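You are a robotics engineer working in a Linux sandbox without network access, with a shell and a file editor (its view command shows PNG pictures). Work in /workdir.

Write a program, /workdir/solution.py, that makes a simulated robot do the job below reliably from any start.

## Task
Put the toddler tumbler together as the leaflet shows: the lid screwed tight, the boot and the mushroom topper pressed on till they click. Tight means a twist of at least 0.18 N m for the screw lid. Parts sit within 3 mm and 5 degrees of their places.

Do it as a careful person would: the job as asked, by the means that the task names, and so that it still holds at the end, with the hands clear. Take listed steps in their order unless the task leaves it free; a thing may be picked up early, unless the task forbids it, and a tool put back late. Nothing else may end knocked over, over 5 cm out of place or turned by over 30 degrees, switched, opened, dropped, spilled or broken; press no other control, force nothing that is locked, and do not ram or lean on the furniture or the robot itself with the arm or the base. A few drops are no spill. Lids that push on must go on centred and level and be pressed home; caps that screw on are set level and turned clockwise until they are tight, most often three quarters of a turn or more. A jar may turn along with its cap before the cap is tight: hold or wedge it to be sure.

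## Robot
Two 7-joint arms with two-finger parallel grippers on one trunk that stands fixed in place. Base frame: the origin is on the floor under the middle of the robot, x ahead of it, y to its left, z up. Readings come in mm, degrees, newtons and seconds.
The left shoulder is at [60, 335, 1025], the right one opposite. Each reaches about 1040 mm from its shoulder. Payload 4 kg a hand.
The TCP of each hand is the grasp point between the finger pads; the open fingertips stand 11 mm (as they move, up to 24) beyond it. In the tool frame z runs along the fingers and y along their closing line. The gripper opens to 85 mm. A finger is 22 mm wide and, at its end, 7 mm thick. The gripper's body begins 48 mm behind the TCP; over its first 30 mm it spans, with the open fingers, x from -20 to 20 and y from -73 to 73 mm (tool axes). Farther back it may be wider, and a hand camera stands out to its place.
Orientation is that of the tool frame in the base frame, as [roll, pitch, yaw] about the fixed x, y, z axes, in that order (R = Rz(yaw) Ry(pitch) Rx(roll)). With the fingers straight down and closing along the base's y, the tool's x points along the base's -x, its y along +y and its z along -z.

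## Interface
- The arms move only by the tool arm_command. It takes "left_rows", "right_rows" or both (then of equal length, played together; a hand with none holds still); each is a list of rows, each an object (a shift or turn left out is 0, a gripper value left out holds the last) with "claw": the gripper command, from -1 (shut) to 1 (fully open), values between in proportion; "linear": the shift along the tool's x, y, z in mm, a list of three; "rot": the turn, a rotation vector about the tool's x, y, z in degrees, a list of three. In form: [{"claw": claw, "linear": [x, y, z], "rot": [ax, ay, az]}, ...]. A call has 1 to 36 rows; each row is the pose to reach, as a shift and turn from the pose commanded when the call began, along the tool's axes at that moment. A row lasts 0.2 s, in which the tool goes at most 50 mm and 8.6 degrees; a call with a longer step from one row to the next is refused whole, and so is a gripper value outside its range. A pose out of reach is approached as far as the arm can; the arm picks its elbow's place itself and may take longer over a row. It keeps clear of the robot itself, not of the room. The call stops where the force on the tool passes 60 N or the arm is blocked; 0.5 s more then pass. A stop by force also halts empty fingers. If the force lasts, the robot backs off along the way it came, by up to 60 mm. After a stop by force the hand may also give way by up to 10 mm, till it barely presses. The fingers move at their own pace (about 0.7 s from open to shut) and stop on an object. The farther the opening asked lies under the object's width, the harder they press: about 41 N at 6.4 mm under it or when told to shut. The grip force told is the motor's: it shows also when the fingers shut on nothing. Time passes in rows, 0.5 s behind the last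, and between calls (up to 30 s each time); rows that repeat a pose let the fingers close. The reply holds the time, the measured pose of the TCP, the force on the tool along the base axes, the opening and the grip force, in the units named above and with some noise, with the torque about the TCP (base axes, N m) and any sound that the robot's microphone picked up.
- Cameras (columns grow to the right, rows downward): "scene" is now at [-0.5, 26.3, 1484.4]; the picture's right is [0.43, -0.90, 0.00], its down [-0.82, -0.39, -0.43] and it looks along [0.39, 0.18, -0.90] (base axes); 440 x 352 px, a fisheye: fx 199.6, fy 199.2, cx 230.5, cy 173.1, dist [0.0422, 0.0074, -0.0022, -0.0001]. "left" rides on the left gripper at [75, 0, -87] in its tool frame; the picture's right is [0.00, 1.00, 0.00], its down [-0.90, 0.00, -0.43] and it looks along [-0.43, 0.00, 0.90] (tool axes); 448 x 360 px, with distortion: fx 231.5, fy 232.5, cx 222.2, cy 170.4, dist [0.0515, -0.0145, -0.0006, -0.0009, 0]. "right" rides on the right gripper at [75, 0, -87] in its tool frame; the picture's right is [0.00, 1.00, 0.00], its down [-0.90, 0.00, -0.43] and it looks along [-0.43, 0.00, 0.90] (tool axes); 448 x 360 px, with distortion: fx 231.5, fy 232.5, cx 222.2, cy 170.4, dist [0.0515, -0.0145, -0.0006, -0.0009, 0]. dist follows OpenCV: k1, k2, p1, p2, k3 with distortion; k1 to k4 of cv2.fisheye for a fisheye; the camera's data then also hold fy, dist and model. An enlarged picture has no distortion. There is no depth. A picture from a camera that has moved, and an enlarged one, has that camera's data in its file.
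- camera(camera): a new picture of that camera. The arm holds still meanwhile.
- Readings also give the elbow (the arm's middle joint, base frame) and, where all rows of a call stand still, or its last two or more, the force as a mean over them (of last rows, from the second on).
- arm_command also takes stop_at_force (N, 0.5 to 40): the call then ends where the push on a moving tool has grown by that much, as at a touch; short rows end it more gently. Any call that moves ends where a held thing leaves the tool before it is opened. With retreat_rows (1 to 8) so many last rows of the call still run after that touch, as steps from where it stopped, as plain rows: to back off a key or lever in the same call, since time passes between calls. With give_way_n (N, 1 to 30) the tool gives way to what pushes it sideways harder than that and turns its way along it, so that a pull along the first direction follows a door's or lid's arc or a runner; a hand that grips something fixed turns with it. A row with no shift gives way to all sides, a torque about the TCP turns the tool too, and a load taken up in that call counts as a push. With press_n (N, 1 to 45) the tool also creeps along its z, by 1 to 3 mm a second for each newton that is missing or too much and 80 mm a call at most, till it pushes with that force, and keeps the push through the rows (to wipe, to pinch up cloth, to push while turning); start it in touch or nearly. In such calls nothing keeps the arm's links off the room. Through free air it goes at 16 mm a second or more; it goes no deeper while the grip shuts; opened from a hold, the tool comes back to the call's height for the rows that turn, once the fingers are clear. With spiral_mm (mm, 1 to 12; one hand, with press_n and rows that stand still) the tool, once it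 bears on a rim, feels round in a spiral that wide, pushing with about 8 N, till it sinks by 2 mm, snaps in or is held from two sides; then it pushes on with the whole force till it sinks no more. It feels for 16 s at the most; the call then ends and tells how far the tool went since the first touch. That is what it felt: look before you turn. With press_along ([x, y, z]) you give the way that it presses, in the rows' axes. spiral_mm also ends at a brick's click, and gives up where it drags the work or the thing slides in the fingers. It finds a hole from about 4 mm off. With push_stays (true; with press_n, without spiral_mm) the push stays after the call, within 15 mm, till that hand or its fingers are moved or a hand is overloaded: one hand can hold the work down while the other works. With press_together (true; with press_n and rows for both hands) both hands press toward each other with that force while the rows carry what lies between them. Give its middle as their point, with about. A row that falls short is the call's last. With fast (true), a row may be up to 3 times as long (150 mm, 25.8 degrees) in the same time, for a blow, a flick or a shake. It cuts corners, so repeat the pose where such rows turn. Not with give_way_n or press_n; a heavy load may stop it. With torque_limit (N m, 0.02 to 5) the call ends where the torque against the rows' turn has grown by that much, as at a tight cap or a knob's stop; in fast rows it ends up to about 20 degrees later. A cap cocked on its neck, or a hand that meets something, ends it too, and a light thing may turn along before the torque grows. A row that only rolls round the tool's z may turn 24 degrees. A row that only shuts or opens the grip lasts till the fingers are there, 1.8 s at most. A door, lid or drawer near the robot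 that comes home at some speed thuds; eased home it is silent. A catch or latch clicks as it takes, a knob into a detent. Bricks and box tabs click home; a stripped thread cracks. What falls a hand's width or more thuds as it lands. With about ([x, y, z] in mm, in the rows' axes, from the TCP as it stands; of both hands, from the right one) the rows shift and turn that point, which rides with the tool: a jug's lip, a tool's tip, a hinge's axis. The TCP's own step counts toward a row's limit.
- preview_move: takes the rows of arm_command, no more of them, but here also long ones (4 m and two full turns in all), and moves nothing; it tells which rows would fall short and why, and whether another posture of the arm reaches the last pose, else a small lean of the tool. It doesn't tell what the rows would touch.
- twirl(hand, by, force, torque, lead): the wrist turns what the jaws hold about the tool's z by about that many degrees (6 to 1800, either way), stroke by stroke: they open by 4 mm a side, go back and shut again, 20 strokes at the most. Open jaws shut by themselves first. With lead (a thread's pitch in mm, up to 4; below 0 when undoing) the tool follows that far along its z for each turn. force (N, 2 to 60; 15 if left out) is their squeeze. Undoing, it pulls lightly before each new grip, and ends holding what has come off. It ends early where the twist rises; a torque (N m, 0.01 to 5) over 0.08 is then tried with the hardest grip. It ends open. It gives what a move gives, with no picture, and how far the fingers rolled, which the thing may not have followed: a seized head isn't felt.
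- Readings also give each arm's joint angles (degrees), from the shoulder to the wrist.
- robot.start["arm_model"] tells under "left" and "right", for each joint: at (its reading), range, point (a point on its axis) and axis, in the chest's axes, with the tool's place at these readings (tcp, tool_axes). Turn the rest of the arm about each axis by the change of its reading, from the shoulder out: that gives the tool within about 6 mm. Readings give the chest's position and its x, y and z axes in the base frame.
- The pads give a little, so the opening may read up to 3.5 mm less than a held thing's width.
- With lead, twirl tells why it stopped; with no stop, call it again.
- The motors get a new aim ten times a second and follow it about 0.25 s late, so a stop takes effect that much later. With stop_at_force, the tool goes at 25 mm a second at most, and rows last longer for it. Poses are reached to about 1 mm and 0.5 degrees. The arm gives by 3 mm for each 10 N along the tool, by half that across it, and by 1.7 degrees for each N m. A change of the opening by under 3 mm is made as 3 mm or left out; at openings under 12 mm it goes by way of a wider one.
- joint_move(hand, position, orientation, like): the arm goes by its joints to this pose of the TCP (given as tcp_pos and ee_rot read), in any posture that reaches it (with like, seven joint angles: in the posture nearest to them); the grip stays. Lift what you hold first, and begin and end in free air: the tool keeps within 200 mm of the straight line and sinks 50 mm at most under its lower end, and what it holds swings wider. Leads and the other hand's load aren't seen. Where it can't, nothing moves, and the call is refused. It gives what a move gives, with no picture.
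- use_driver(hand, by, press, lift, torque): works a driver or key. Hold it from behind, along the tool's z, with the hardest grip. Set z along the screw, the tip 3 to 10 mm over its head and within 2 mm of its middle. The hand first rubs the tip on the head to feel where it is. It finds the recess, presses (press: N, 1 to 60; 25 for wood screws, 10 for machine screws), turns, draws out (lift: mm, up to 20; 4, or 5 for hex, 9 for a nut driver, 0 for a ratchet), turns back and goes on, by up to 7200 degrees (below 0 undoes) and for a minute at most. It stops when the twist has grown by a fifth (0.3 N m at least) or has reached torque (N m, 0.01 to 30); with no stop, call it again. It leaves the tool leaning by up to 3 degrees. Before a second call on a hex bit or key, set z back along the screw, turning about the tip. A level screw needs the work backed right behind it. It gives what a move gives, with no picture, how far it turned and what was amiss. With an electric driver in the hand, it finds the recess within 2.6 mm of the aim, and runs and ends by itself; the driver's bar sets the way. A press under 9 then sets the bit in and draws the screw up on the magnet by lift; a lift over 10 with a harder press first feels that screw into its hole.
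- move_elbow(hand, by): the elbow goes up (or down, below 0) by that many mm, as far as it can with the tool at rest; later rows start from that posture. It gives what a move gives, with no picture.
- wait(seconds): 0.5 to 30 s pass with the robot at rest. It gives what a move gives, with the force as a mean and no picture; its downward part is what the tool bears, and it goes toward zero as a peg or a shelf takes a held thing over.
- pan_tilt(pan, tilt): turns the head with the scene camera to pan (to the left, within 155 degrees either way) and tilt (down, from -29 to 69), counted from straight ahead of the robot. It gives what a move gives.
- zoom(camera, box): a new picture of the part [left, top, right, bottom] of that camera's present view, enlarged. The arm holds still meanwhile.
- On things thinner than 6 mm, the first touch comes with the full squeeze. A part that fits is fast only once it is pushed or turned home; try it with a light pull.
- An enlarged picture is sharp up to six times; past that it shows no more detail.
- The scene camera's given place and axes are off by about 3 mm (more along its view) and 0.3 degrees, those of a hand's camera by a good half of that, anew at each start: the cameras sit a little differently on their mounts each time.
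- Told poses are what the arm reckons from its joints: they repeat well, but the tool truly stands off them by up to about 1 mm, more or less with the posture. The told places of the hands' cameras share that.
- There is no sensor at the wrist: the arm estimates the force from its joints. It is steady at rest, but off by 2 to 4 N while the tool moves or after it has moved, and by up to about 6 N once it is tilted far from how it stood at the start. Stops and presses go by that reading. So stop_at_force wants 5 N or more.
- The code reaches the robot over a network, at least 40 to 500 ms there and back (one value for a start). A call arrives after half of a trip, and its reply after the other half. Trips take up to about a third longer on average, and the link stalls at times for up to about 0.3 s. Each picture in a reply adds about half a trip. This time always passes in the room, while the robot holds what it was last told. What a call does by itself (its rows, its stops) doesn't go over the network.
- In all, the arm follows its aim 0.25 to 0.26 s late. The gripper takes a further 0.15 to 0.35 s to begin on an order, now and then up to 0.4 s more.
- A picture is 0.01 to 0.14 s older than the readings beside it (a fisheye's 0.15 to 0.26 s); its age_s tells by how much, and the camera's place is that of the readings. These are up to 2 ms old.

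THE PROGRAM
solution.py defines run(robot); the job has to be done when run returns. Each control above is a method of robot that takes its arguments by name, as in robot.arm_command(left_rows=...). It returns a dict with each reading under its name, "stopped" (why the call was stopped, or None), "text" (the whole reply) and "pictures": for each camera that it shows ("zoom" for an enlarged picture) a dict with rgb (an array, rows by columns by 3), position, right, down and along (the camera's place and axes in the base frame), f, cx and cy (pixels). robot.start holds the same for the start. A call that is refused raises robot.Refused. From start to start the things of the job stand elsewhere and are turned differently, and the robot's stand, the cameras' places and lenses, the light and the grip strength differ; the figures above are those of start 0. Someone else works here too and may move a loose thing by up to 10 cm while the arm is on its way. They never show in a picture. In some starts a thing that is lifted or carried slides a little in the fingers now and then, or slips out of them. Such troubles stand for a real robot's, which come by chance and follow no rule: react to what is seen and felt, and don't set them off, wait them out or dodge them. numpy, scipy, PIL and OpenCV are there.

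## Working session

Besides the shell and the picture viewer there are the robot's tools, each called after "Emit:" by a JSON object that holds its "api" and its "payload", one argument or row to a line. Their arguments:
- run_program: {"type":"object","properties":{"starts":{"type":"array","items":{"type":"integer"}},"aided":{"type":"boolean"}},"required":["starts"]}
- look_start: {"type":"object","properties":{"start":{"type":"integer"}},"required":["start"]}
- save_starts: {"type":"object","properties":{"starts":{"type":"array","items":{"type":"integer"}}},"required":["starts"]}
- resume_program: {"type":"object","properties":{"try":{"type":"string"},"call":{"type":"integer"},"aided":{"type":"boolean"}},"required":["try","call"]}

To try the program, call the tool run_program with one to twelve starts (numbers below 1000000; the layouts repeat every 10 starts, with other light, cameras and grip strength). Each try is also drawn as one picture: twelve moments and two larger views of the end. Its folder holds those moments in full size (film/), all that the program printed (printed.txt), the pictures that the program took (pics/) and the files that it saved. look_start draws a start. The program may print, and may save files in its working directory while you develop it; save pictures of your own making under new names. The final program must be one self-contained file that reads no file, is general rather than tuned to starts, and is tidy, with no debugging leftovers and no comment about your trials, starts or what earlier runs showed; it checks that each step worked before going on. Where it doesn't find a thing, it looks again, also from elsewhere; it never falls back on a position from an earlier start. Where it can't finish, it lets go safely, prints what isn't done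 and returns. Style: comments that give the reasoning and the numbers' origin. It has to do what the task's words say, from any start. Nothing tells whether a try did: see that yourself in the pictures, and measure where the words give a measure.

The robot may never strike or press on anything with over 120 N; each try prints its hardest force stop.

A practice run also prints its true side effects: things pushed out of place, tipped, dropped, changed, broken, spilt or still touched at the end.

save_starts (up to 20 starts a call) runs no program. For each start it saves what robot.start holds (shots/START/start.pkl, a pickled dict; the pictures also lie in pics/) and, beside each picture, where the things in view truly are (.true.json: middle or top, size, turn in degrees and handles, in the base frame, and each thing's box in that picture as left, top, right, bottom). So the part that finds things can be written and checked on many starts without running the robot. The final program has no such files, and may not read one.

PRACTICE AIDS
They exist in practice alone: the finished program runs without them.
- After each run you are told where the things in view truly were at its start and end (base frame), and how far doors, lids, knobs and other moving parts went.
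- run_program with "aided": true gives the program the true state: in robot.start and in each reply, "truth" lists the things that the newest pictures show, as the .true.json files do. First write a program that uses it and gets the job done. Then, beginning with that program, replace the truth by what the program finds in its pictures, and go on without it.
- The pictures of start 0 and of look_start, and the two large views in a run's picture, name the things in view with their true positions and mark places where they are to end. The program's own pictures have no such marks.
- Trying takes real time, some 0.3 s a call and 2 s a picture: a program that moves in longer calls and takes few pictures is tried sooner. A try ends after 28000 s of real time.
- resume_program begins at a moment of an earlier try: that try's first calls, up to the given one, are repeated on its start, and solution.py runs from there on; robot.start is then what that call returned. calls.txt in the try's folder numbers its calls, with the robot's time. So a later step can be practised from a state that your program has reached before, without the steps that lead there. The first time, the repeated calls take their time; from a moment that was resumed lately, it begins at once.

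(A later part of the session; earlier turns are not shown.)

```bash
cd /workdir/runs/016_start5 && sed -e 's/stopped in row/stop row/' -e "s/{'stop_at_force': /sf/" log.txt | cut -c1-215 | head -190
```

```text
      #1 3.0 joint l   p[414.9, 343.7, 1072.3] F[-3.1, 1.0, 0.3] T-0.05/-0.02 op85.0/0.0 
      #2 6.1 joint l   p[330.1, 480.3, 1080.0] F[-1.3, 0.0, 0.6] T0.13/-0.01 op85.0/0.1 
      #3 8.4 joint r   p[430.0, -380.9, 1048.3] F[0.9, 2.2, -1.2] T-0.02/0.15 op85.0/0.2 
      #4 10.8 joint r   p[329.9, -480.7, 1079.4] F[0.8, 0.7, 0.3] T0.05/0.15 op85.0/0.1 
      #5 12.0 pan_t r  {'pan': 0, 'tilt': 48} p[330.2, -480.5, 1079.5] F[0.8, 0.6, 0.3] T0.04/0.15 op85.0/0.1 
      #7 12.9 arm_c l claw85  p[330.2, 480.2, 1080.0] F[-1.8, -0.2, 0.5] T0.15/0.04 op85.0/0.2 
      #9 14.0 arm_c r claw85  p[330.2, -480.5, 1079.4] F[0.8, 0.7, 0.4] T0.04/0.15 op85.0/0.1 
>step boot t=14.0 #10
 >survey t=14.0 #10
      #14 19.4 joint r   p[490.7, -322.9, 1026.1] F[-2.8, -1.0, 0.9] T0.03/0.05 op85.0/0.0 
      #15 22.4 joint r   p[508.7, -33.6, 957.9] F[-1.5, -1.6, 1.0] T0.02/0.13 op85.0/0.1 
      #17 25.5 joint r   p[489.8, -323.8, 1026.9] F[-0.3, 0.7, 1.0] T0.12/0.09 op85.0/0.0 
      #18 28.3 joint r   p[329.9, -480.2, 1080.2] F[-0.6, -0.6, -0.8] T0.16/0.02 op85.0/0.1 
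      #19 31.6 joint l   p[525.5, 197.4, 958.2] F[-2.8, 1.9, 2.0] T-0.16/0.1 op85.0/0.1 
      #21 35.1 joint l   p[330.3, 480.0, 1079.9] F[-2.0, 0.5, -0.7] T0.08/0.0 op85.0/0.0 
    leaflet [974, 82, 873] | stand [697, 415, 784] e[7, -5, 0] | tumbler [714, 281, 769] e[5, -5, 0] | boot [598, -56, 754] e[5, -5, 0] | ring [561, 278, 757] e[6, -5, 0] | topper [755, 48, 753] e[5, -5, 0] | straw 
>step tumbler t=35.1 #21
 >survey t=35.1 #21
    leaflet [974, 82, 873] | stand [697, 414, 784] e[7, -6, 0] | tumbler [714, 281, 769] e[5, -5, 0] | boot [598, -56, 754] e[5, -5, 0] | ring [561, 278, 757] e[6, -5, 0] | topper [755, 48, 753] e[5, -5, 0] | straw 
 >fetch tumbler 64.99999996206964 t=35.1 #24
  >plan tumbler 64.99999996206964 t=35.1 #24
    plan left tool z [-0.11 -0.41 -0.91] in part: z [ 0.   -0.91 -0.42] x [-0.    0.42 -0.91] at [-0.    5.01 82.33] lift 45.0 open 76.0 q [-17.  76. -46.  25.  20.  93. 105.]
      #25 39.0 arm_c l claw76  p[330.2, 479.9, 1079.9] F[-2.5, 0.9, -1.1] T0.08/0.0 op76.3/0.1 
      #26 41.7 joint l   p[563.0, 484.7, 1066.8] F[-2.8, 1.4, 0.7] T0.29/-0.12 op76.3/0.1 
      #27 44.5 joint l   p[725.8, 324.7, 841.8] F[-1.9, 0.6, 2.9] T0.24/0.11 op76.3/0.0 
  >look_closely left tumbler t=44.5 #27
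    v1 tumbler mid [702.59 278.46 808.  ] tilt 0.0 moved [-6.93  2.19 -0.  ] rot [-0. -0. -0.] seen [[361.6, 0.28]] TRUE [709.0, 286.0, 769.0] tilt 90 yaw 76.0
  >take tumbler t=44.5 #28
      #29 45.6 arm_c l claw76  p[725.7, 325.1, 842.1] F[-2.1, 0.5, 2.8] T0.26/0.11 op76.3/0.1 
      #30 46.7 arm_c l x2  p[717.0, 317.1, 810.2] F[-2.6, -0.1, 1.6] T0.14/0.11 op76.3/0.1 
      #31 49.5 arm_c l x11 sf9} p[712.1, 300.2, 773.6] F[-1.1, 1.1, 0.9] T0.37/0.11 op76.3/0.2 
      #32 51.4 arm_c l claw0  p[712.3, 300.2, 774.0] F[-1.7, 0.6, 3.3] T0.39/0.12 op57.7/47.9 
      #33 52.8 arm_c l x4  p[712.2, 300.3, 818.3] F[-2.6, 0.3, -1.8] T0.17/0.11 op57.7/48.6 
 >insert tumbler t=52.8 #33
  >carry left 64.99999996206964 t=52.8 #33
      #34 55.3 joint l   p[667.3, 275.9, 862.5] F[-1.5, 0.8, -2.5] T-0.19/0.08 op57.7/48.3 
      #35 58.0 joint l   p[696.7, 181.4, 892.1] F[-1.6, 1.9, -3.7] T-0.37/0.13 op57.7/48.4 
      #36 60.9 joint l   p[587.6, -49.3, 891.7] F[-0.7, 2.6, -4.1] T-0.55/0.13 op57.7/48.3 
  >measure left 1.0 t=60.9 #36
   >watch right t=60.9 #37
      #38 65.6 joint r   p[716.8, -492.6, 1089.6] F[-0.7, -0.7, 1.1] T-0.1/-0.65 op85.0/0.0 
      #39 69.7 joint r   p[572.1, -168.0, 910.2] F[0.4, -0.1, -0.1] T0.0/-0.65 op85.0/0.1 
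    v2 tumbler mid [592.75 -49.94 877.09] tilt 0.6 moved [0.32 0.27 0.22] rot [-0.17  0.31 -0.03] seen [[205.17, 0.91], [193.28, 0.62]] TRUE [591.0, -50.0, 877.0] tilt 0 yaw 170.0
    v2 boot mid [594.68 -50.78 754.07] tilt 0.0 moved [ 1.44 -0.59  0.32] rot [-0. -0. -0.] seen [[94.74, 1.0], [210.65, 0.99]] TRUE [593.0, -51.0, 754.0] tilt 0 yaw -89.0
      #41 71.8 arm_c l x6 sf10} p[589.5, -50.3, 862.2] F[-3.7, 1.1, -2.9] T-0.1/0.08 op57.7/48.4 
      #42 72.6 arm_c l x1 sf10} p[589.8, -49.8, 862.0] F[-3.4, 1.7, -4.3] T-0.16/0.08 op57.7/47.9 
      #43 73.6 arm_c l x1 sf10} p[589.6, -50.4, 862.7] F[-2.4, 2.8, -4.5] T-0.3/0.08 op57.7/48.3 
      #44 74.4 arm_c l x1 sf10} p[588.5, -50.3, 862.7] F[-1.9, 3.0, -4.2] T-0.25/0.09 op57.7/48.5 
  >measure left 0.35 t=74.4 #44
    v3 tumbler mid [593.85 -50.91 847.94] tilt 0.3 moved [0.15 0.04 0.14] rot [-0.14 -0.08  0.07] seen [[198.86, 0.9], [193.59, 0.73]] TRUE [592.0, -51.0, 848.0] tilt 0 yaw 170.0
    v3 boot mid [594.62 -50.74 754.28] tilt 0.0 moved [-0.06  0.04  0.21] rot [-0.  0. -0.] seen [[68.77, 1.0], [143.08, 0.99]] TRUE [593.0, -51.0, 754.0] tilt 0 yaw -89.0
      #47 75.6 arm_c l x1 sf10} p[590.1, -50.2, 863.0] F[-2.0, 1.3, -4.3] T-0.18/0.08 op57.7/48.8 
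      #48 76.5 arm_c l x1 sf10} p[588.7, -49.5, 862.8] F[-2.1, 1.8, -5.0] T-0.18/0.08 op57.7/48.5 
      #49 77.3 arm_c l x1 sf10} p[590.1, -50.0, 862.3] F[-4.0, 2.0, -4.7] T-0.15/0.07 op57.7/48.5 
      #50 78.0 arm_c l x1 sf10} p[589.0, -50.7, 862.8] F[-3.2, 3.3, -5.8] T-0.44/0.09 op57.7/48.4 
  >lower left t=78.0 #50
      #51 82.8 arm_c l x20 sf7} p[588.7, -50.2, 828.2] F[-2.6, 0.7, -1.2] T-0.08/0.08 op57.7/48.5 stop row 20 (left hand): the force on the tool changed by as much as was asked; the commanded pose now l
  >release left t=82.8 #51
      #52 84.2 arm_c l claw76  p[588.7, -50.2, 828.1] F[-3.0, 1.0, -1.4] T-0.09/0.08 op75.6/0.1 
      #53 85.8 arm_c l x5  p[521.7, -37.9, 860.3] F[-1.8, 2.6, -5.7] T-0.48/-0.04 op75.6/0.0 
  >inspect tumbler t=85.8 #53
    v4 tumbler mid [593.07 -50.84 813.3 ] tilt 0.1 moved [-0.96  0.07 -0.14] rot [ 0.14  0.06 -0.  ] seen [[299.01, 0.93], [328.66, 0.73]] TRUE [592.0, -51.0, 813.0] tilt 0 yaw 170.0
 >press tumbler t=85.8 #55
      #56 87.3 joint l   p[522.4, -36.9, 889.3] F[-2.7, 1.4, -4.5] T-0.25/-0.02 op75.6/0.1 
      #57 90.7 joint l   p[509.4, 354.7, 1212.0] F[-1.4, 2.1, -5.2] T-0.53/-0.08 op75.6/0.1 
      #58 94.1 joint l   p[330.1, 479.8, 1080.3] F[-2.1, 0.9, 3.0] T0.29/-0.1 op75.6/0.0 
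      #59 97.4 joint r   p[473.7, -404.1, 1132.8] F[1.4, 0.3, 0.6] T-0.1/0.25 op85.0/0.0 
      #60 100.9 joint r   p[329.9, -479.9, 1080.0] F[0.5, 0.4, 0.6] T0.07/0.26 op85.0/0.0 
      #61 104.1 joint r   p[594.8, -50.4, 948.8] F[-1.2, 1.6, -1.2] T-0.09/0.28 op85.0/0.1 
  >recentre right tumbler t=104.1 #61
    v5 tumbler mid [592.89 -50.96 813.31] tilt 0.1 moved [-0.18 -0.13  0.01] rot [-0. -0.  0.] seen [[377.93, 0.87]] TRUE [592.0, -51.0, 813.0] tilt 0 yaw 170.0
      #63 105.9 arm_c r claw37  p[595.0, -50.9, 949.2] F[-1.2, 1.6, -1.2] T-0.09/0.28 op37.4/0.0 
      #64 108.0 arm_c r x8 sf10} p[592.9, -51.0, 911.0] F[-1.6, 0.7, 1.6] T0.16/0.29 op37.4/0.0 
      #65 108.8 arm_c r x1 sf10} p[592.8, -50.9, 910.9] F[-1.6, 0.8, 1.8] T0.16/0.27 op37.4/0.0 
      #66 109.6 arm_c r x1 sf10} p[592.8, -50.6, 912.1] F[-0.8, 0.5, 0.8] T-0.07/0.28 op37.4/0.0 
      #67 110.4 arm_c r x1 sf10} p[593.3, -51.5, 911.7] F[-0.4, 0.3, 0.8] T-0.09/0.28 op37.4/0.0 
  >lower right t=110.4 #67
      #68 112.2 arm_c r x6 sf7} p[593.3, -50.8, 904.0] F[-0.1, 0.0, 6.3] T0.04/0.28 op37.4/0.8 
      #69 115.1 arm_c r x8 {'press_n': 20} p[593.7, -50.9, 904.0] F[-5.2, -2.1, 20.7] T0.1/0.28 op35.7/3.1 
      #70 117.3 arm_c r x8 {'press_n': 30} p[594.1, -51.1, 903.5] F[-6.0, -2.4, 29.7] T0.08/0.27 op36.0/6.3 
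      #71 119.5 arm_c r x8 {'press_n': 38} p[594.1, -50.9, 902.6] F[-7.4, -2.2, 37.4] T0.04/0.29 op36.4/7.8  heard: snap
      #72 120.7 arm_c r x3  p[594.0, -50.8, 922.6] F[-0.1, 0.0, 0.9] T0.08/0.25 op37.1/0.1 stop row 3 (right hand): the held thing left the tool; the commanded pose is now the measured one
<step cpu 4.1
      #73 123.5 joint r   p[329.8, -479.8, 1079.7] F[0.4, -1.1, -0.2] T0.1/0.27 op38.1/0.2 
>step ring t=123.5 #73
 >survey t=123.5 #73
    leaflet [969, 87, 873] | stand [692, 420, 784] e[2, 0, 0] | boot [594, -51, 754] e[1, 0, 0] | ring [556, 284, 757] e[1, 1, 0] | topper [750, 53, 753] e[0, 0, 0] | straw [781, -211, 744] e[81, -22, -96] | lid [64
 >fetch ring 61.60198572974468 t=123.5 #76
  >plan ring 61.60198572974468 t=123.5 #76
    plan left tool z [ 0.25 -0.38 -0.89] in part: z [ 0.   -0.64 -0.77] x [-1. -0. -0.] at [43.5   9.31 11.09] lift 45.0 open 26.2 q [-17.  28.   0. 121. -51.  34.  28.]
      #77 129.7 arm_c l claw26  p[329.9, 480.0, 1080.4] F[-2.6, 1.2, 0.5] T0.27/0.12 op26.2/0.1 
      #78 133.0 joint l   p[402.9, 307.9, 1034.0] F[-4.9, 2.7, 1.4] T0.19/-0.12 op26.2/0.1 
      #79 136.2 joint l   p[480.7, 319.3, 849.7] F[-2.1, 1.2, 0.2] T0.03/-0.07 op26.2/0.0 
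  >look_closely left ring t=136.2 #79
    v6 ring mid [547.12 293.5  778.11] tilt 180.0 moved [3.79 3.15 0.  ] rot [ 0.   -0.   -2.31] seen [[729.54, 0.35]] TRUE [555.0, 283.0, 757.0] tilt 67 yaw -146.0
  >take ring t=136.2 #80
      #81 137.5 arm_c l claw26  p[480.6, 319.2, 850.0] F[-1.7, 1.0, 0.5] T0.01/-0.07 op26.2/0.2 
      #82 138.5 arm_c l x2  p[488.4, 303.5, 818.8] F[-3.2, 2.2, 1.3] T0.23/-0.03 op26.2/0.1 
      #83 141.3 arm_c l x11 sf9} p[500.0, 289.9, 783.4] F[-1.8, 1.2, 0.7] T0.36/-0.03 op26.2/0.0 
      #84 142.7 arm_c l claw0  p[499.9, 289.9, 783.3] F[-1.7, 1.1, 0.9] T0.36/-0.03 op8.0/48.4 
      #85 144.1 arm_c l x4  p[499.6, 289.5, 828.2] F[-2.7, 0.2, 1.0] T0.15/-0.03 op8.0/48.5 
 >insert ring t=144.1 #85
  >carry left 61.60198572974468 t=144.1 #85
      #86 150.4 joint l   p[608.9, 10.0, 1022.6] F[-3.5, 2.7, -1.8] T-0.34/0.05 op8.0/48.6 
      #87 152.1 joint l   p[607.3, -9.6, 934.8] F[-0.8, 2.0, -1.3] T-0.13/0.13 op8.0/49.2 
  >measure left 1.0 t=152.1 #87
   >watch right t=152.1 #88
      #89 156.0 joint r   p[583.6, -109.3, 988.7] F[-1.6, -2.3, 1.4] T-0.14/0.1 op38.1/0.1 
    v7 ring mid [593.35 -49.14 889.42] tilt 0.9 moved [-1.49  1.29 -1.  ] rot [-0.31  0.32  2.06] seen [[449.43, 0.86], [488.24, 0.94]] TRUE [593.0, -49.0, 890.0] tilt 1 yaw 58.0
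    v7 tumbler mid [593.19 -51.05 812.8 ] tilt 0.1 moved [ 0.3  -0.08 -0.5 ] rot [-0.  0.  0.] seen [[326.8, 0.71], [349.47, 0.74]] TRUE [593.0, -51.0, 812.0] tilt 0 yaw 170.0
      #91 158.4 arm_c l x7 sf10} p[607.2, -11.0, 903.7] F[-2.7, 0.9, 1.1] T0.08/-0.13 op8.0/48.8 
      #92 159.2 arm_c l x1 sf10} p[607.1, -9.7, 903.1] F[0.3, 2.7, -0.7] T-0.2/-0.14 op8.0/48.4 
      #93 160.0 arm_c l x1 sf10} p[607.9, -12.1, 903.3] F[0.2, 2.7, -3.3] T-0.14/-0.13 op8.0/48.8 
      #94 160.8 arm_c l x1 sf10} p[607.2, -10.6, 904.4] F[-1.7, 3.0, -3.1] T-0.14/-0.11 op8.0/48.9 
  >measure left 0.35 t=160.8 #94
    v8 ring mid [593.33 -50.94 859.66] tilt 0.2 moved [ 0.11 -0.1  -0.  ] rot [-0.09 -0.03 -0.03] seen [[450.43, 0.82], [494.17, 0.87]] TRUE [592.0, -51.0, 860.0] tilt 0 yaw 58.0
    v8 tumbler mid [592.82 -51.53 812.5 ] tilt 0.1 moved [-0.37 -0.48 -0.3 ] rot [ 0.  0. -0.] seen [[288.53, 0.65], [257.01, 0.68]] TRUE [593.0, -51.0, 812.0] tilt 0 yaw 170.0
      #97 162.2 arm_c l x1 sf10} p[607.1, -10.6, 902.9] F[-2.5, 2.3, -3.1] T-0.01/-0.11 op8.0/48.9 
      #98 163.0 arm_c l x1 sf10} p[607.1, -11.7, 903.1] F[-2.2, 2.0, -0.7] T0.09/-0.11 op8.0/48.3 
      #99 163.8 arm_c l x1 sf10} p[607.2, -11.4, 902.8] F[-2.8, 2.0, -0.9] T0.19/-0.1 op8.0/49.1 
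      #100 164.6 arm_c l x1 sf10} p[607.2, -10.3, 904.2] F[-3.1, 1.8, -1.9] T0.1/-0.11 op8.0/49.1 
  >lower left t=164.6 #100
      #101 168.8 arm_c l x18 sf7} p[607.4, -10.9, 870.8] F[-0.9, 3.3, 2.3] T-0.08/-0.12 op8.0/48.5 
  >release left t=168.8 #101
      #102 169.9 arm_c l claw26  p[606.3, -10.9, 868.5] F[-1.7, 0.5, 0.5] T-0.04/-0.11 op25.5/0.1 
      #103 171.7 arm_c l x6  p[564.0, 14.1, 925.1] F[-1.4, 1.6, -2.2] T-0.19/-0.08 op25.5/0.1 
  >inspect ring t=171.7 #103
    v9 ring mid [594.28 -51.84 825.68] tilt 0.7 moved [ 0.6  -0.53 -0.4 ] rot [-0.24 -0.44  0.28] seen [[520.99, 0.93], [353.67, 0.81]] TRUE [593.0, -52.0, 827.0] tilt 0 yaw 58.0
<step cpu 7.3
      #106 175.1 joint l   p[531.9, 281.8, 1075.8] F[-3.7, 1.3, -1.6] T-0.18/-0.12 op25.5/0.0 
      #107 178.1 joint l   p[329.6, 480.5, 1080.3] F[-1.8, -0.1, 2.3] T0.03/-0.3 op25.5/0.0 
      #108 181.3 joint r   p[329.5, -480.0, 1080.1] F[-0.1, 1.9, -0.7] T0.08/0.11 op38.1/0.0 
>step lid t=181.3 #108
 >survey t=181.3 #108
    leaflet [969, 85, 873] | stand [692, 418, 784] e[2, -2, 0] | boot [594, -51, 754] e[1, 0, 0] | topper [750, 51, 753] e[0, -2, 0] | straw [778, -212, 744] e[78, -23, -96] | lid [646, 59, 757] e[0, -1, 0] | holder
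 >fetch lid 51.19903844135911 t=181.3 #111
  >plan lid 51.19903844135911 t=181.3 #111
    plan left tool z [ 0.17 -0.3  -0.94] in part: z [ 0.17 -0.3  -0.94] x [-0.47  0.81 -0.34] at [-2.18  3.77 23.97] lift 45.0 open 75.0 q [ 28.  46.  21.  85. 137. -45.  74.]
      #112 185.6 arm_c l claw75  p[329.8, 480.4, 1080.4] F[-0.6, 0.6, 0.3] T0.1/0.08 op75.2/0.1 
      #113 189.5 joint l   p[718.8, 368.0, 1311.4] F[-2.3, 4.1, -4.7] T-0.91/-0.06 op75.2/0.1 
      #114 193.7 joint l   p[631.3, 85.1, 834.1] F[-2.7, 2.0, 1.6] T0.26/-0.01 op75.2/0.0 
  >look_closely left lid t=193.7 #114
    v10 lid mid [637.9   73.92 756.8 ] tilt 180.0 moved [-1.96  2.63 -0.  ] rot [-0. -0. -0.] seen [[182.46, 0.53]] TRUE [646.0, 60.0, 757.0] tilt 0 yaw 110.0
  >take lid t=193.7 #115
      #116 194.9 arm_c l claw75  p[631.3, 85.1, 834.4] F[-2.7, 2.1, 1.3] T0.26/-0.01 op75.2/0.0 
      #117 195.9 arm_c l x2  p[638.8, 75.6, 801.2] F[-2.9, -1.4, 1.3] T0.24/0.02 op75.2/0.0 
      #118 198.5 arm_c l x10 sf9} p[646.0, 63.1, 763.5] F[-2.1, 0.1, 2.6] T0.3/0.02 op75.2/0.1 
      #119 200.4 arm_c l claw0  p[646.2, 63.4, 764.3] F[-1.9, -0.2, 2.3] T0.28/0.02 op56.7/47.9 
      #120 201.8 arm_c l x4  p[645.9, 63.1, 809.1] F[-2.5, 1.7, 0.6] T-0.2/0.02 op56.7/48.1 
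 >insert lid t=201.8 #120
  >carry left 51.19903844135911 t=201.8 #120
      #121 203.9 joint l   p[543.7, 94.5, 954.0] F[-2.7, -0.6, -0.6] T0.09/0.02 op56.7/48.0 
      #122 205.8 joint l   p[593.2, -48.2, 946.7] F[-2.1, 2.4, 1.5] T0.24/-0.04 op56.7/47.2 
  >measure left 1.0 t=205.8 #122
   >watch right t=205.8 #123
      #124 209.5 joint r   p[502.2, -129.3, 1023.5] F[-0.3, 0.1, 0.2] T-0.15/0.22 op38.1/0.0 
    v11 lid mid [594.92 -51.57 939.61] tilt 0.7 moved [ 0.19  0.5  -0.5 ] rot [-0.01  0.88 -0.11] seen [[348.69, 0.91], [261.36, 0.86]] TRUE [593.0, -50.0, 939.0] tilt 0 yaw 100.0
    v11 tumbler mid [594.25 -51.21 812.15] tilt 0.1 moved [ 1.43  0.32 -0.35] rot [-0. -0. -0.] seen [[215.91, 0.71], [280.81, 0.76]] TRUE [593.0, -51.0, 812.0] tilt 0 yaw 170.0
      #126 211.8 arm_c l x7 sf10} p[592.1, -48.3, 916.2] F[-3.1, 1.2, 0.3] T0.38/-0.15 op56.7/48.2 
      #127 212.6 arm_c l x1 sf10} p[592.3, -48.2, 916.7] F[-3.3, 1.2, 0.6] T0.39/-0.14 op56.7/48.1 
      #128 213.4 arm_c l x1 sf10} p[593.6, -47.0, 915.5] F[-3.3, 0.8, -0.1] T0.37/-0.15 op56.7/47.7 
      #129 214.2 arm_c l x1 sf10} p[592.1, -47.4, 915.9] F[-2.4, -0.2, 1.3] T0.39/-0.15 op56.7/47.9 
  >measure left 0.35 t=214.2 #129
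   >watch right t=214.2 #131
      #132 218.2 joint r   p[542.6, -170.2, 1254.2] F[-2.1, 1.9, 1.3] T-0.56/0.26 op38.1/0.0 
      #133 221.3 joint r   p[615.0, -169.4, 1007.4] F[-0.5, -0.2, 0.9] T-0.05/0.15 op38.1/0.0 
    v12 lid mid [593.82 -50.93 908.45] tilt 0.9 moved [ 0.09 -0.04  0.41] rot [-0.04 -0.83  0.06] seen [[346.97, 0.91], [274.83, 0.84], [324.91, 0.88]] TRUE [592.0, -51.0, 909.0] tilt 1 yaw 100.0
    v12 tumbler mid [594.16 -51.75 812.25] tilt 0.1 moved [-0.09 -0.54  0.1 ] rot [-0.  0. -0.] seen [[129.67, 0.49], [158.62, 0.77], [153.49, 0.65]] TRUE [593.0, -51.0, 812.0] tilt 0 yaw 170.0
      #135 222.5 arm_c l x1 sf10} p[593.4, -48.5, 916.2] F[-3.1, 2.1, 1.8] T0.24/-0.05 op56.7/48.1 
      #136 223.2 arm_c l x1 sf10} p[592.3, -48.2, 917.1] F[-2.6, 2.2, 0.8] T0.12/-0.05 op56.7/47.3 
      #137 224.1 arm_c l x1 sf10} p[592.3, -48.3, 916.7] F[-3.0, 2.2, 0.8] T0.15/-0.05 op56.7/47.5 
      #138 224.9 arm_c l x1 sf10} p[592.3, -48.2, 916.8] F[-3.1, 2.2, 0.9] T0.15/-0.04 op56.7/47.9 
  >lower left t=224.9 #138
      #139 228.1 arm_c l x13 sf7} p[592.8, -49.4, 894.8] F[-3.5, 1.2, 5.3] T0.42/-0.05 op56.7/47.9 
  >release left t=228.1 #139
      #140 229.2 arm_c l claw75  p[592.8, -49.1, 891.5] F[-2.2, -1.1, 0.7] T0.33/-0.05 op74.5/0.1 
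      #141 230.8 arm_c l x5  p[583.9, -23.6, 962.7] F[-3.2, -0.2, -1.9] T0.13/-0.04 op74.5/0.0 
  >inspect lid t=230.8 #141
    v13 lid mid [594.3  -52.13 887.79] tilt 0.1 moved [-0.23  0.68  0.49] rot [ 0.14 -0.   -0.  ] seen [[455.46, 0.92], [379.1, 0.98]] TRUE [593.0, -52.0, 887.0] tilt 0 yaw 100.0
 >screw t=230.8 #143
      #144 234.0 joint l   p[536.2, 325.4, 1010.2] F[0.0, 0.0, 0.6] T0.0/0.0 op74.5/0.1 
      #145 236.9 joint l   p[329.6, 480.4, 1079.6] F[-0.2, -1.0, 2.8] T-0.1/0.01 op74.5/0.1 
      #146 240.2 joint r   p[501.3, -394.8, 966.7] F[-1.6, 0.2, -0.9] T-0.01/-0.07 op38.1/0.1 
      #147 243.6 joint r   p[329.9, -480.1, 1079.3] F[0.2, -1.3, 0.5] T0.09/-0.06 op38.1/0.0 
      #148 247.8 joint r   p[614.3, -115.8, 1075.5] F[-2.6, -0.1, 1.6] T-0.45/0.02 op38.1/0.0 
<step cpu 5.0
PRINT Setback: joint_move was refused: it found no way there; nothing moved
      #150 251.8 joint r   p[329.6, -479.6, 1080.0] F[-1.6, 2.0, -0.6] T-0.04/0.14 op38.1/0.1 
>step lid t=251.8 #150
 >screw t=251.8 #150
```

```bash
cd /workdir && cat build.sh && wc -l src/*.py dev_hooks.py && cat src/a_base.py src/b_shapes.py
```

```text
#!/bin/bash
# ./build.sh -> dev build; ./build.sh final -> clean build; extra files are appended to a dev build
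cd /workdir
cat src/[a-z]_*.py > solution.py
if [ "$1" != final ]; then cat dev_hooks.py "$@" >> solution.py; fi
python3 -m py_compile solution.py && wc -l solution.py
  104 src/a_base.py
  161 src/b_shapes.py
  369 src/c_vision.py
  247 src/d_plan.py
  151 src/e_rig.py
  315 src/f_handle.py
  302 src/g_job.py
  107 dev_hooks.py
 1756 total
"""Put the toddler tumbler together: boot, tumbler, handle ring, lid, straw, topper.

The head camera finds the things on the table and the hand cameras measure them closely, by
fitting models of their outlines. A planner picks the hand, grip and posture for each part. Each
part is measured again in the fingers, together with its seat, just before it goes in, and each
step is checked by sight, touch or sound. Units: mm, degrees, N, N m. A pose is a 4 x 4 matrix.
"""
import warnings
from collections import namedtuple
from contextlib import contextmanager
from itertools import product

import cv2
import numpy as np
from numpy.linalg import inv, norm
from scipy.sparse.csgraph import dijkstra
from scipy.spatial import ConvexHull
from scipy.spatial.distance import cdist
from scipy.spatial.transform import Rotation

warnings.filterwarnings("ignore", "Gimbal lock")  # a level hand's angles are valid all the same

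HANDS = ("left", "right")
OTHER = {"left": "right", "right": "left"}
X, Y, Z = np.eye(3)
TABLE = 740.0  # height of the table top


class Setback(Exception):
    """A step went wrong in a way that a fresh look and another go may mend."""


# ---------------------------------------------------------------------------------- geometry

def pose(rot=np.eye(3), at=(0, 0, 0)):
    T = np.eye(4)
    T[:3, :3], T[:3, 3] = rot, at
    return T


def shift(x=0.0, y=0.0, z=0.0):
    return pose(at=(x, y, z))


def turn(axis, degrees):
    return pose(Rotation.from_rotvec(np.radians(degrees) * np.asarray(axis)).as_matrix())


def rotvec(T):
    """The rotation vector of a pose, in degrees."""
    return np.degrees(Rotation.from_matrix(T[:3, :3]).as_rotvec())


def apply(T, points):
    return np.asarray(points) @ T[:3, :3].T + T[:3, 3]


def unit(v):
    return v / (norm(v, axis=-1, keepdims=True) + 1e-12)


def angle(u, v):
    return np.degrees(np.arccos(np.clip(unit(u) @ unit(v), -1, 1)))


def heading(v):
    return np.degrees(np.arctan2(v[1], v[0]))


def swing(u, v):
    """The smallest rotation that turns direction u into v."""
    axis = np.cross(u, v)
    return turn(unit(axis) if norm(axis) > 1e-9 else X, angle(u, v))


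def between(A, B, step=45.0, turn_step=8.0):
    """Evenly spaced poses on the straight way from A (left out) to B, relative to A."""
    D = inv(A) @ B
    w = rotvec(D)
    n = int(max(1, np.ceil(norm(D[:3, 3]) / step), np.ceil(norm(w) / turn_step)))
    return [shift(*D[:3, 3] * t) @ turn(w, t) for t in np.arange(1, n + 1) / n]


def along_run(run, step, turn_step):
    """Closely spaced poses on the straight ways through a run of poses."""
    return [run[0]] + [A @ D for A, B in zip(run, run[1:]) for D in between(A, B, step, turn_step)]


def circle(radius, z, n=60):
    a = np.arange(n) * 2 * np.pi / n
    return np.stack([radius * np.cos(a), radius * np.sin(a), np.full(n, float(z))], 1)


def lathe(*profile, n=60):
    """Points of a round body with this (radius, height) profile."""
    return np.vstack([circle(r, z, n) for r, z in profile])


def corners(low, high):
    return np.array(list(product(*zip(low, high))), float)


DOWN = turn(Y, 180)  # fingers straight down, hand camera on the robot's side


# ------------------------------------------------------------------------------------ shapes
# All sizes were measured in enlarged pictures of the things. A part's frame has z along its
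# axis, pointing up in the finished cup, and its origin at its foot (the ring: at its middle).

Solid = namedtuple("Solid", "into half")  # into: to its own frame; half: (r, h) or (x, y, z)


def cylinder(radius, z0, z1, frame=np.eye(4)):
    return Solid(inv(frame @ shift(z=(z0 + z1) / 2)), np.array([radius, (z1 - z0) / 2]))


def block(low, high, frame=np.eye(4)):
    low, high = np.array(low, float), np.array(high, float)
    return Solid(inv(frame @ shift(*(low + high) / 2)), (high - low) / 2)


def distance(solids, points):
    """Signed distance of points from the nearest of some cylinders and blocks."""
    best = np.full(points.shape[:-1], np.inf)
    for into, half in solids:
        p = np.abs(apply(into, points))
        if len(half) == 2:
            p = np.stack([np.hypot(p[..., 0], p[..., 1]), p[..., 2]], -1)
        p -= half
        best = np.minimum(best, norm(np.maximum(p, 0), axis=-1) + np.minimum(p.max(-1), 0))
    return best


ANY_TURN, NO_TURN = range(0, 360, 10), (0,)


class Shape:
    """A thing's model.

    pieces: convex clouds of points, each with its colour ("grey": none to go by)
    solids: what it takes up as an obstacle
    rims:   (radius, height) of round edges that show from above
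    lies:   for each way to lie on the table, the usual one first: its tilt, and the turns about
            the vertical that look different
    colour: what to look for on the table; that of the first piece unless given
    """

    def __init__(self, pieces, solids=(), rims=(), lies=((0, NO_TURN),), colour=None):
        self.pieces, self.solids, self.rims = pieces, solids, rims
        self.faces = [np.unique(ConvexHull(p).equations.round(4), axis=0) for _, p in pieces]
        self.colour = colour or pieces[0][0]
        self.points = np.vstack([points for _, points in pieces])
        self.middle = (self.points.min(0) + self.points.max(0)) / 2
        self.radius = norm(self.points - self.middle, axis=1).max()
        self.rests = [(self.on_table(turn(X, tilt) @ shift(*-self.middle)), turns)
                      for tilt, turns in lies]
        # As a load it is a skin of points, 12 mm apart at the most along each cylinder.
        self.skin = np.vstack([np.zeros((0, 3))] + [
            apply(inv(into), circle(half[0], z, 12 if half[0] > 10 else 4))
            for into, half in solids if len(half) == 2
            for z in np.linspace(-half[1], half[1], int(half[1] / 6) + 2)])

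    def on_table(self, T):
        """Pose T raised or lowered till the thing touches the table."""
        return shift(z=TABLE - apply(T, self.points)[:, 2].min()) @ T


def handle_ring():
    """A flat ring with two handles of 8 mm rod that run out along x and then hang down."""
    pieces = [("yellow", np.array([[r * np.cos(a), r * np.sin(a), z]
                                   for a in np.radians([k, k + 7.5, k + 15])
                                   for r in (24.8, 31) for z in (-3.6, 3.6)]))
              for k in range(0, 360, 15)]
    solids = [cylinder(31, -3.6, 3.6)]
    bends = np.array([(29, 0, 0), (52.3, 0, -0.5), (59.1, 0, -5.1), (62, 0, -10.3),
                      (66.2, 0, -33.8), (52.2, 0, -66.2)])
    for side in (1, -1):
        line = bends * (side, 1, 1)
        for a, b in zip(line, line[1:]):
            frame = shift(*a) @ swing(Z, unit(b - a))
            length = norm(b - a)
            pieces.append(("yellow", apply(frame, lathe((4.1, -0.6), (4.1, length + 0.6), n=16))))
            solids.append(cylinder(4.1, 0, length, frame))
    # It lies on its rim and both tips, or on its back.
    return Shape(pieces, solids, lies=((66.8, ANY_TURN), (180, ANY_TURN)))


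def leaflet():
    """A board 420 mm wide that leans back on a prop; origin mid-foot, x toward its back."""
    lean = turn(Y, 20)
    return Shape([("white", apply(lean, corners((0, -210, 0), (2, 210, 282))))],
                 [block((-3, -212, 0), (6, 212, 285), lean), block((60, -212, 0), (200, 212, 240))],
                 lies=((0, range(-45, 46, 3)),))


SHAPES = {
    "boot": Shape([("purple", lathe((31.7, 0), (32.6, 1.5), (32.6, 26.9), (32.0, 27.5)))],
                  [cylinder(33, 0, 28)], lies=((0, NO_TURN), (90, ANY_TURN))),
    "tumbler": Shape([("teal", lathe((27, 0), (28.8, 2), (28.8, 111), (27.5, 112.5))),
                      ("grey", lathe((23.6, 112.5), (24, 133), (23.3, 136)))],
                     [cylinder(29, 0, 113.5), cylinder(24, 113.5, 136)], [(20.4, 136)],
                     ((90, ANY_TURN), (0, NO_TURN), (180, NO_TURN))),
    "ring": handle_ring(),
    "lid": Shape([("grey", lathe((28.5, 0), (28.5, 17), (27.7, 20.5))),
                  ("grey", lathe((9, 24), (8, 33.6)))],
                 [cylinder(28.5, 0, 22), cylinder(9, 22, 34)], [(27.7, 20.5), (8, 33.6), (4.5, 32)],
                 ((0, NO_TURN), (90, ANY_TURN), (146.6, ANY_TURN), (180, NO_TURN)), "white"),
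    "straw": Shape([("pink", lathe((4, 0), (4, 158), n=24)), ("grey", lathe((4, 158), (4, 188), n=24))],
                   [cylinder(4, 0, 188)], [(3, 188)], ((90, ANY_TURN),)),
    "topper": Shape([("red", lathe((14.5, 12.8), (13.2, 19), (10.4, 23.4), (7.5, 25.5), (3, 27))),
                     ("grey", lathe((8.5, 0), (8.5, 12.8), n=32))],
                    [cylinder(14.5, 12.8, 27), cylinder(8.5, 0, 12.8)],
                    lies=((0, NO_TURN), (65, ANY_TURN), (125, ANY_TURN), (180, NO_TURN))),
    "holder": Shape([("brown", corners((-30, -30, 0), (30, 30, 46)))],
                    [block((-30, -30, 0), (30, 30, 46))], lies=((0, range(0, 90, 10)),)),
    "stand": Shape([("brown", lathe((36, 0), (36, 8))), ("brown", lathe((29, 8), (29, 78))),
                    ("brown", lathe((24, 78), (23, 88)))],
                   [cylinder(36, 0, 8), cylinder(29, 8, 89)]),
    "leaflet": leaflet(),
}
SHAPES["cup"] = Shape([(colour, points + (0, 0, z)) for name, z in (("tumbler", 4.5), ("boot", 0))
                       for colour, points in SHAPES[name].pieces if colour != "grey"])
PARTS = ("boot", "tumbler", "ring", "lid", "straw", "topper")  # in the leaflet's order

# Height of each part's origin over the table in the finished cup: the boot's floor is 4.5 thick,
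# the ring lies on the tumbler's shoulder and the lid on the ring, the straw stands on the
# tumbler's floor and reaches 12 mm into the topper.
SEAT = {"boot": 0.0, "tumbler": 4.5, "ring": 121.7, "lid": 125.3, "straw": 9.0, "topper": 185.0}
# What each part goes into or onto, and how high the mouth of that lies in its own frame.
MATE = {"tumbler": ("boot", 27.5), "ring": ("tumbler", 136.0), "lid": ("tumbler", 136.0),
        "straw": ("lid", 33.6), "topper": ("straw", 188.0)}
LID_LOOSE = 6.0  # the lid rests this much higher on the thread: two turns of 3 mm
PITCH = 3.0
STRAW_IN_HOLDER = 6.0  # the floor of the holder's bore


def fingertip(opening):
    """How far the tips reach beyond the TCP: they swing on 57.5 mm links, 11 mm when open."""
    return np.sqrt(57.5 ** 2 - (opening / 2 - 5.6) ** 2) - 33.0


def hand_balls(opening):
    """Balls (x, y, z, radius) in the tool frame that fill the hand; the first 24 are the pads."""
    y, z = opening / 2, fingertip(opening)
    pad = [(x, y + 3.5, z - back, 3.5) for x in (-7, 0, 7) for back in (3.5, 12, 22, 33)]
    links = [(0, y + 7.5, z - 14, 7), (0, y + 7.5, z - 26, 7), (0, 18, -66, 22), (0, 30, -85, 22),
             (56, 28, -147, 25)]
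    for s in (1, -1):
        links += [(5 * s, y + 10, z - 44, 10), (5 * s, y + 24, z - 50, 10),
                  (11 * s, 0.7 * y + 9, 0.7 * z - 54, 9), (4 * s, y / 2 + 43, z / 2 - 64, 11),
                  (4 * s, 60, -78, 12)]
    # The gripper's base, the wrist, a box on one side and the camera on the other.
    body = [(0, 0, -118, 42), (0, 0, -160, 40), (0, 0, -200, 40), (0, 0, -245, 45),
            (-40, 0, -88, 19), (-40, 0, -104, 19), (80, 0, -94, 21), (55, 0, -110, 12)]
    mirror = np.array([1, -1, 1, 1])
    return np.vstack([pad, pad * mirror, links, links * mirror, body])


def pads(opening):
    """The finger pads in the tool frame as pictures show them: 22 by 37.5 mm, corners rounded."""
    z = fingertip(opening) + 1.2
    edge = [(6 + 5 * np.sin(a), z - 5 + 5 * np.cos(a)) for a in np.radians(range(0, 91, 15))]
    edge.append((11, z - 37.5))
    return Shape([("grey", np.array([(s * x, side * (opening / 2 + y), z) for x, z in edge
                                     for s in (1, -1) for y in (0, 7)])) for side in (1, -1)])
```

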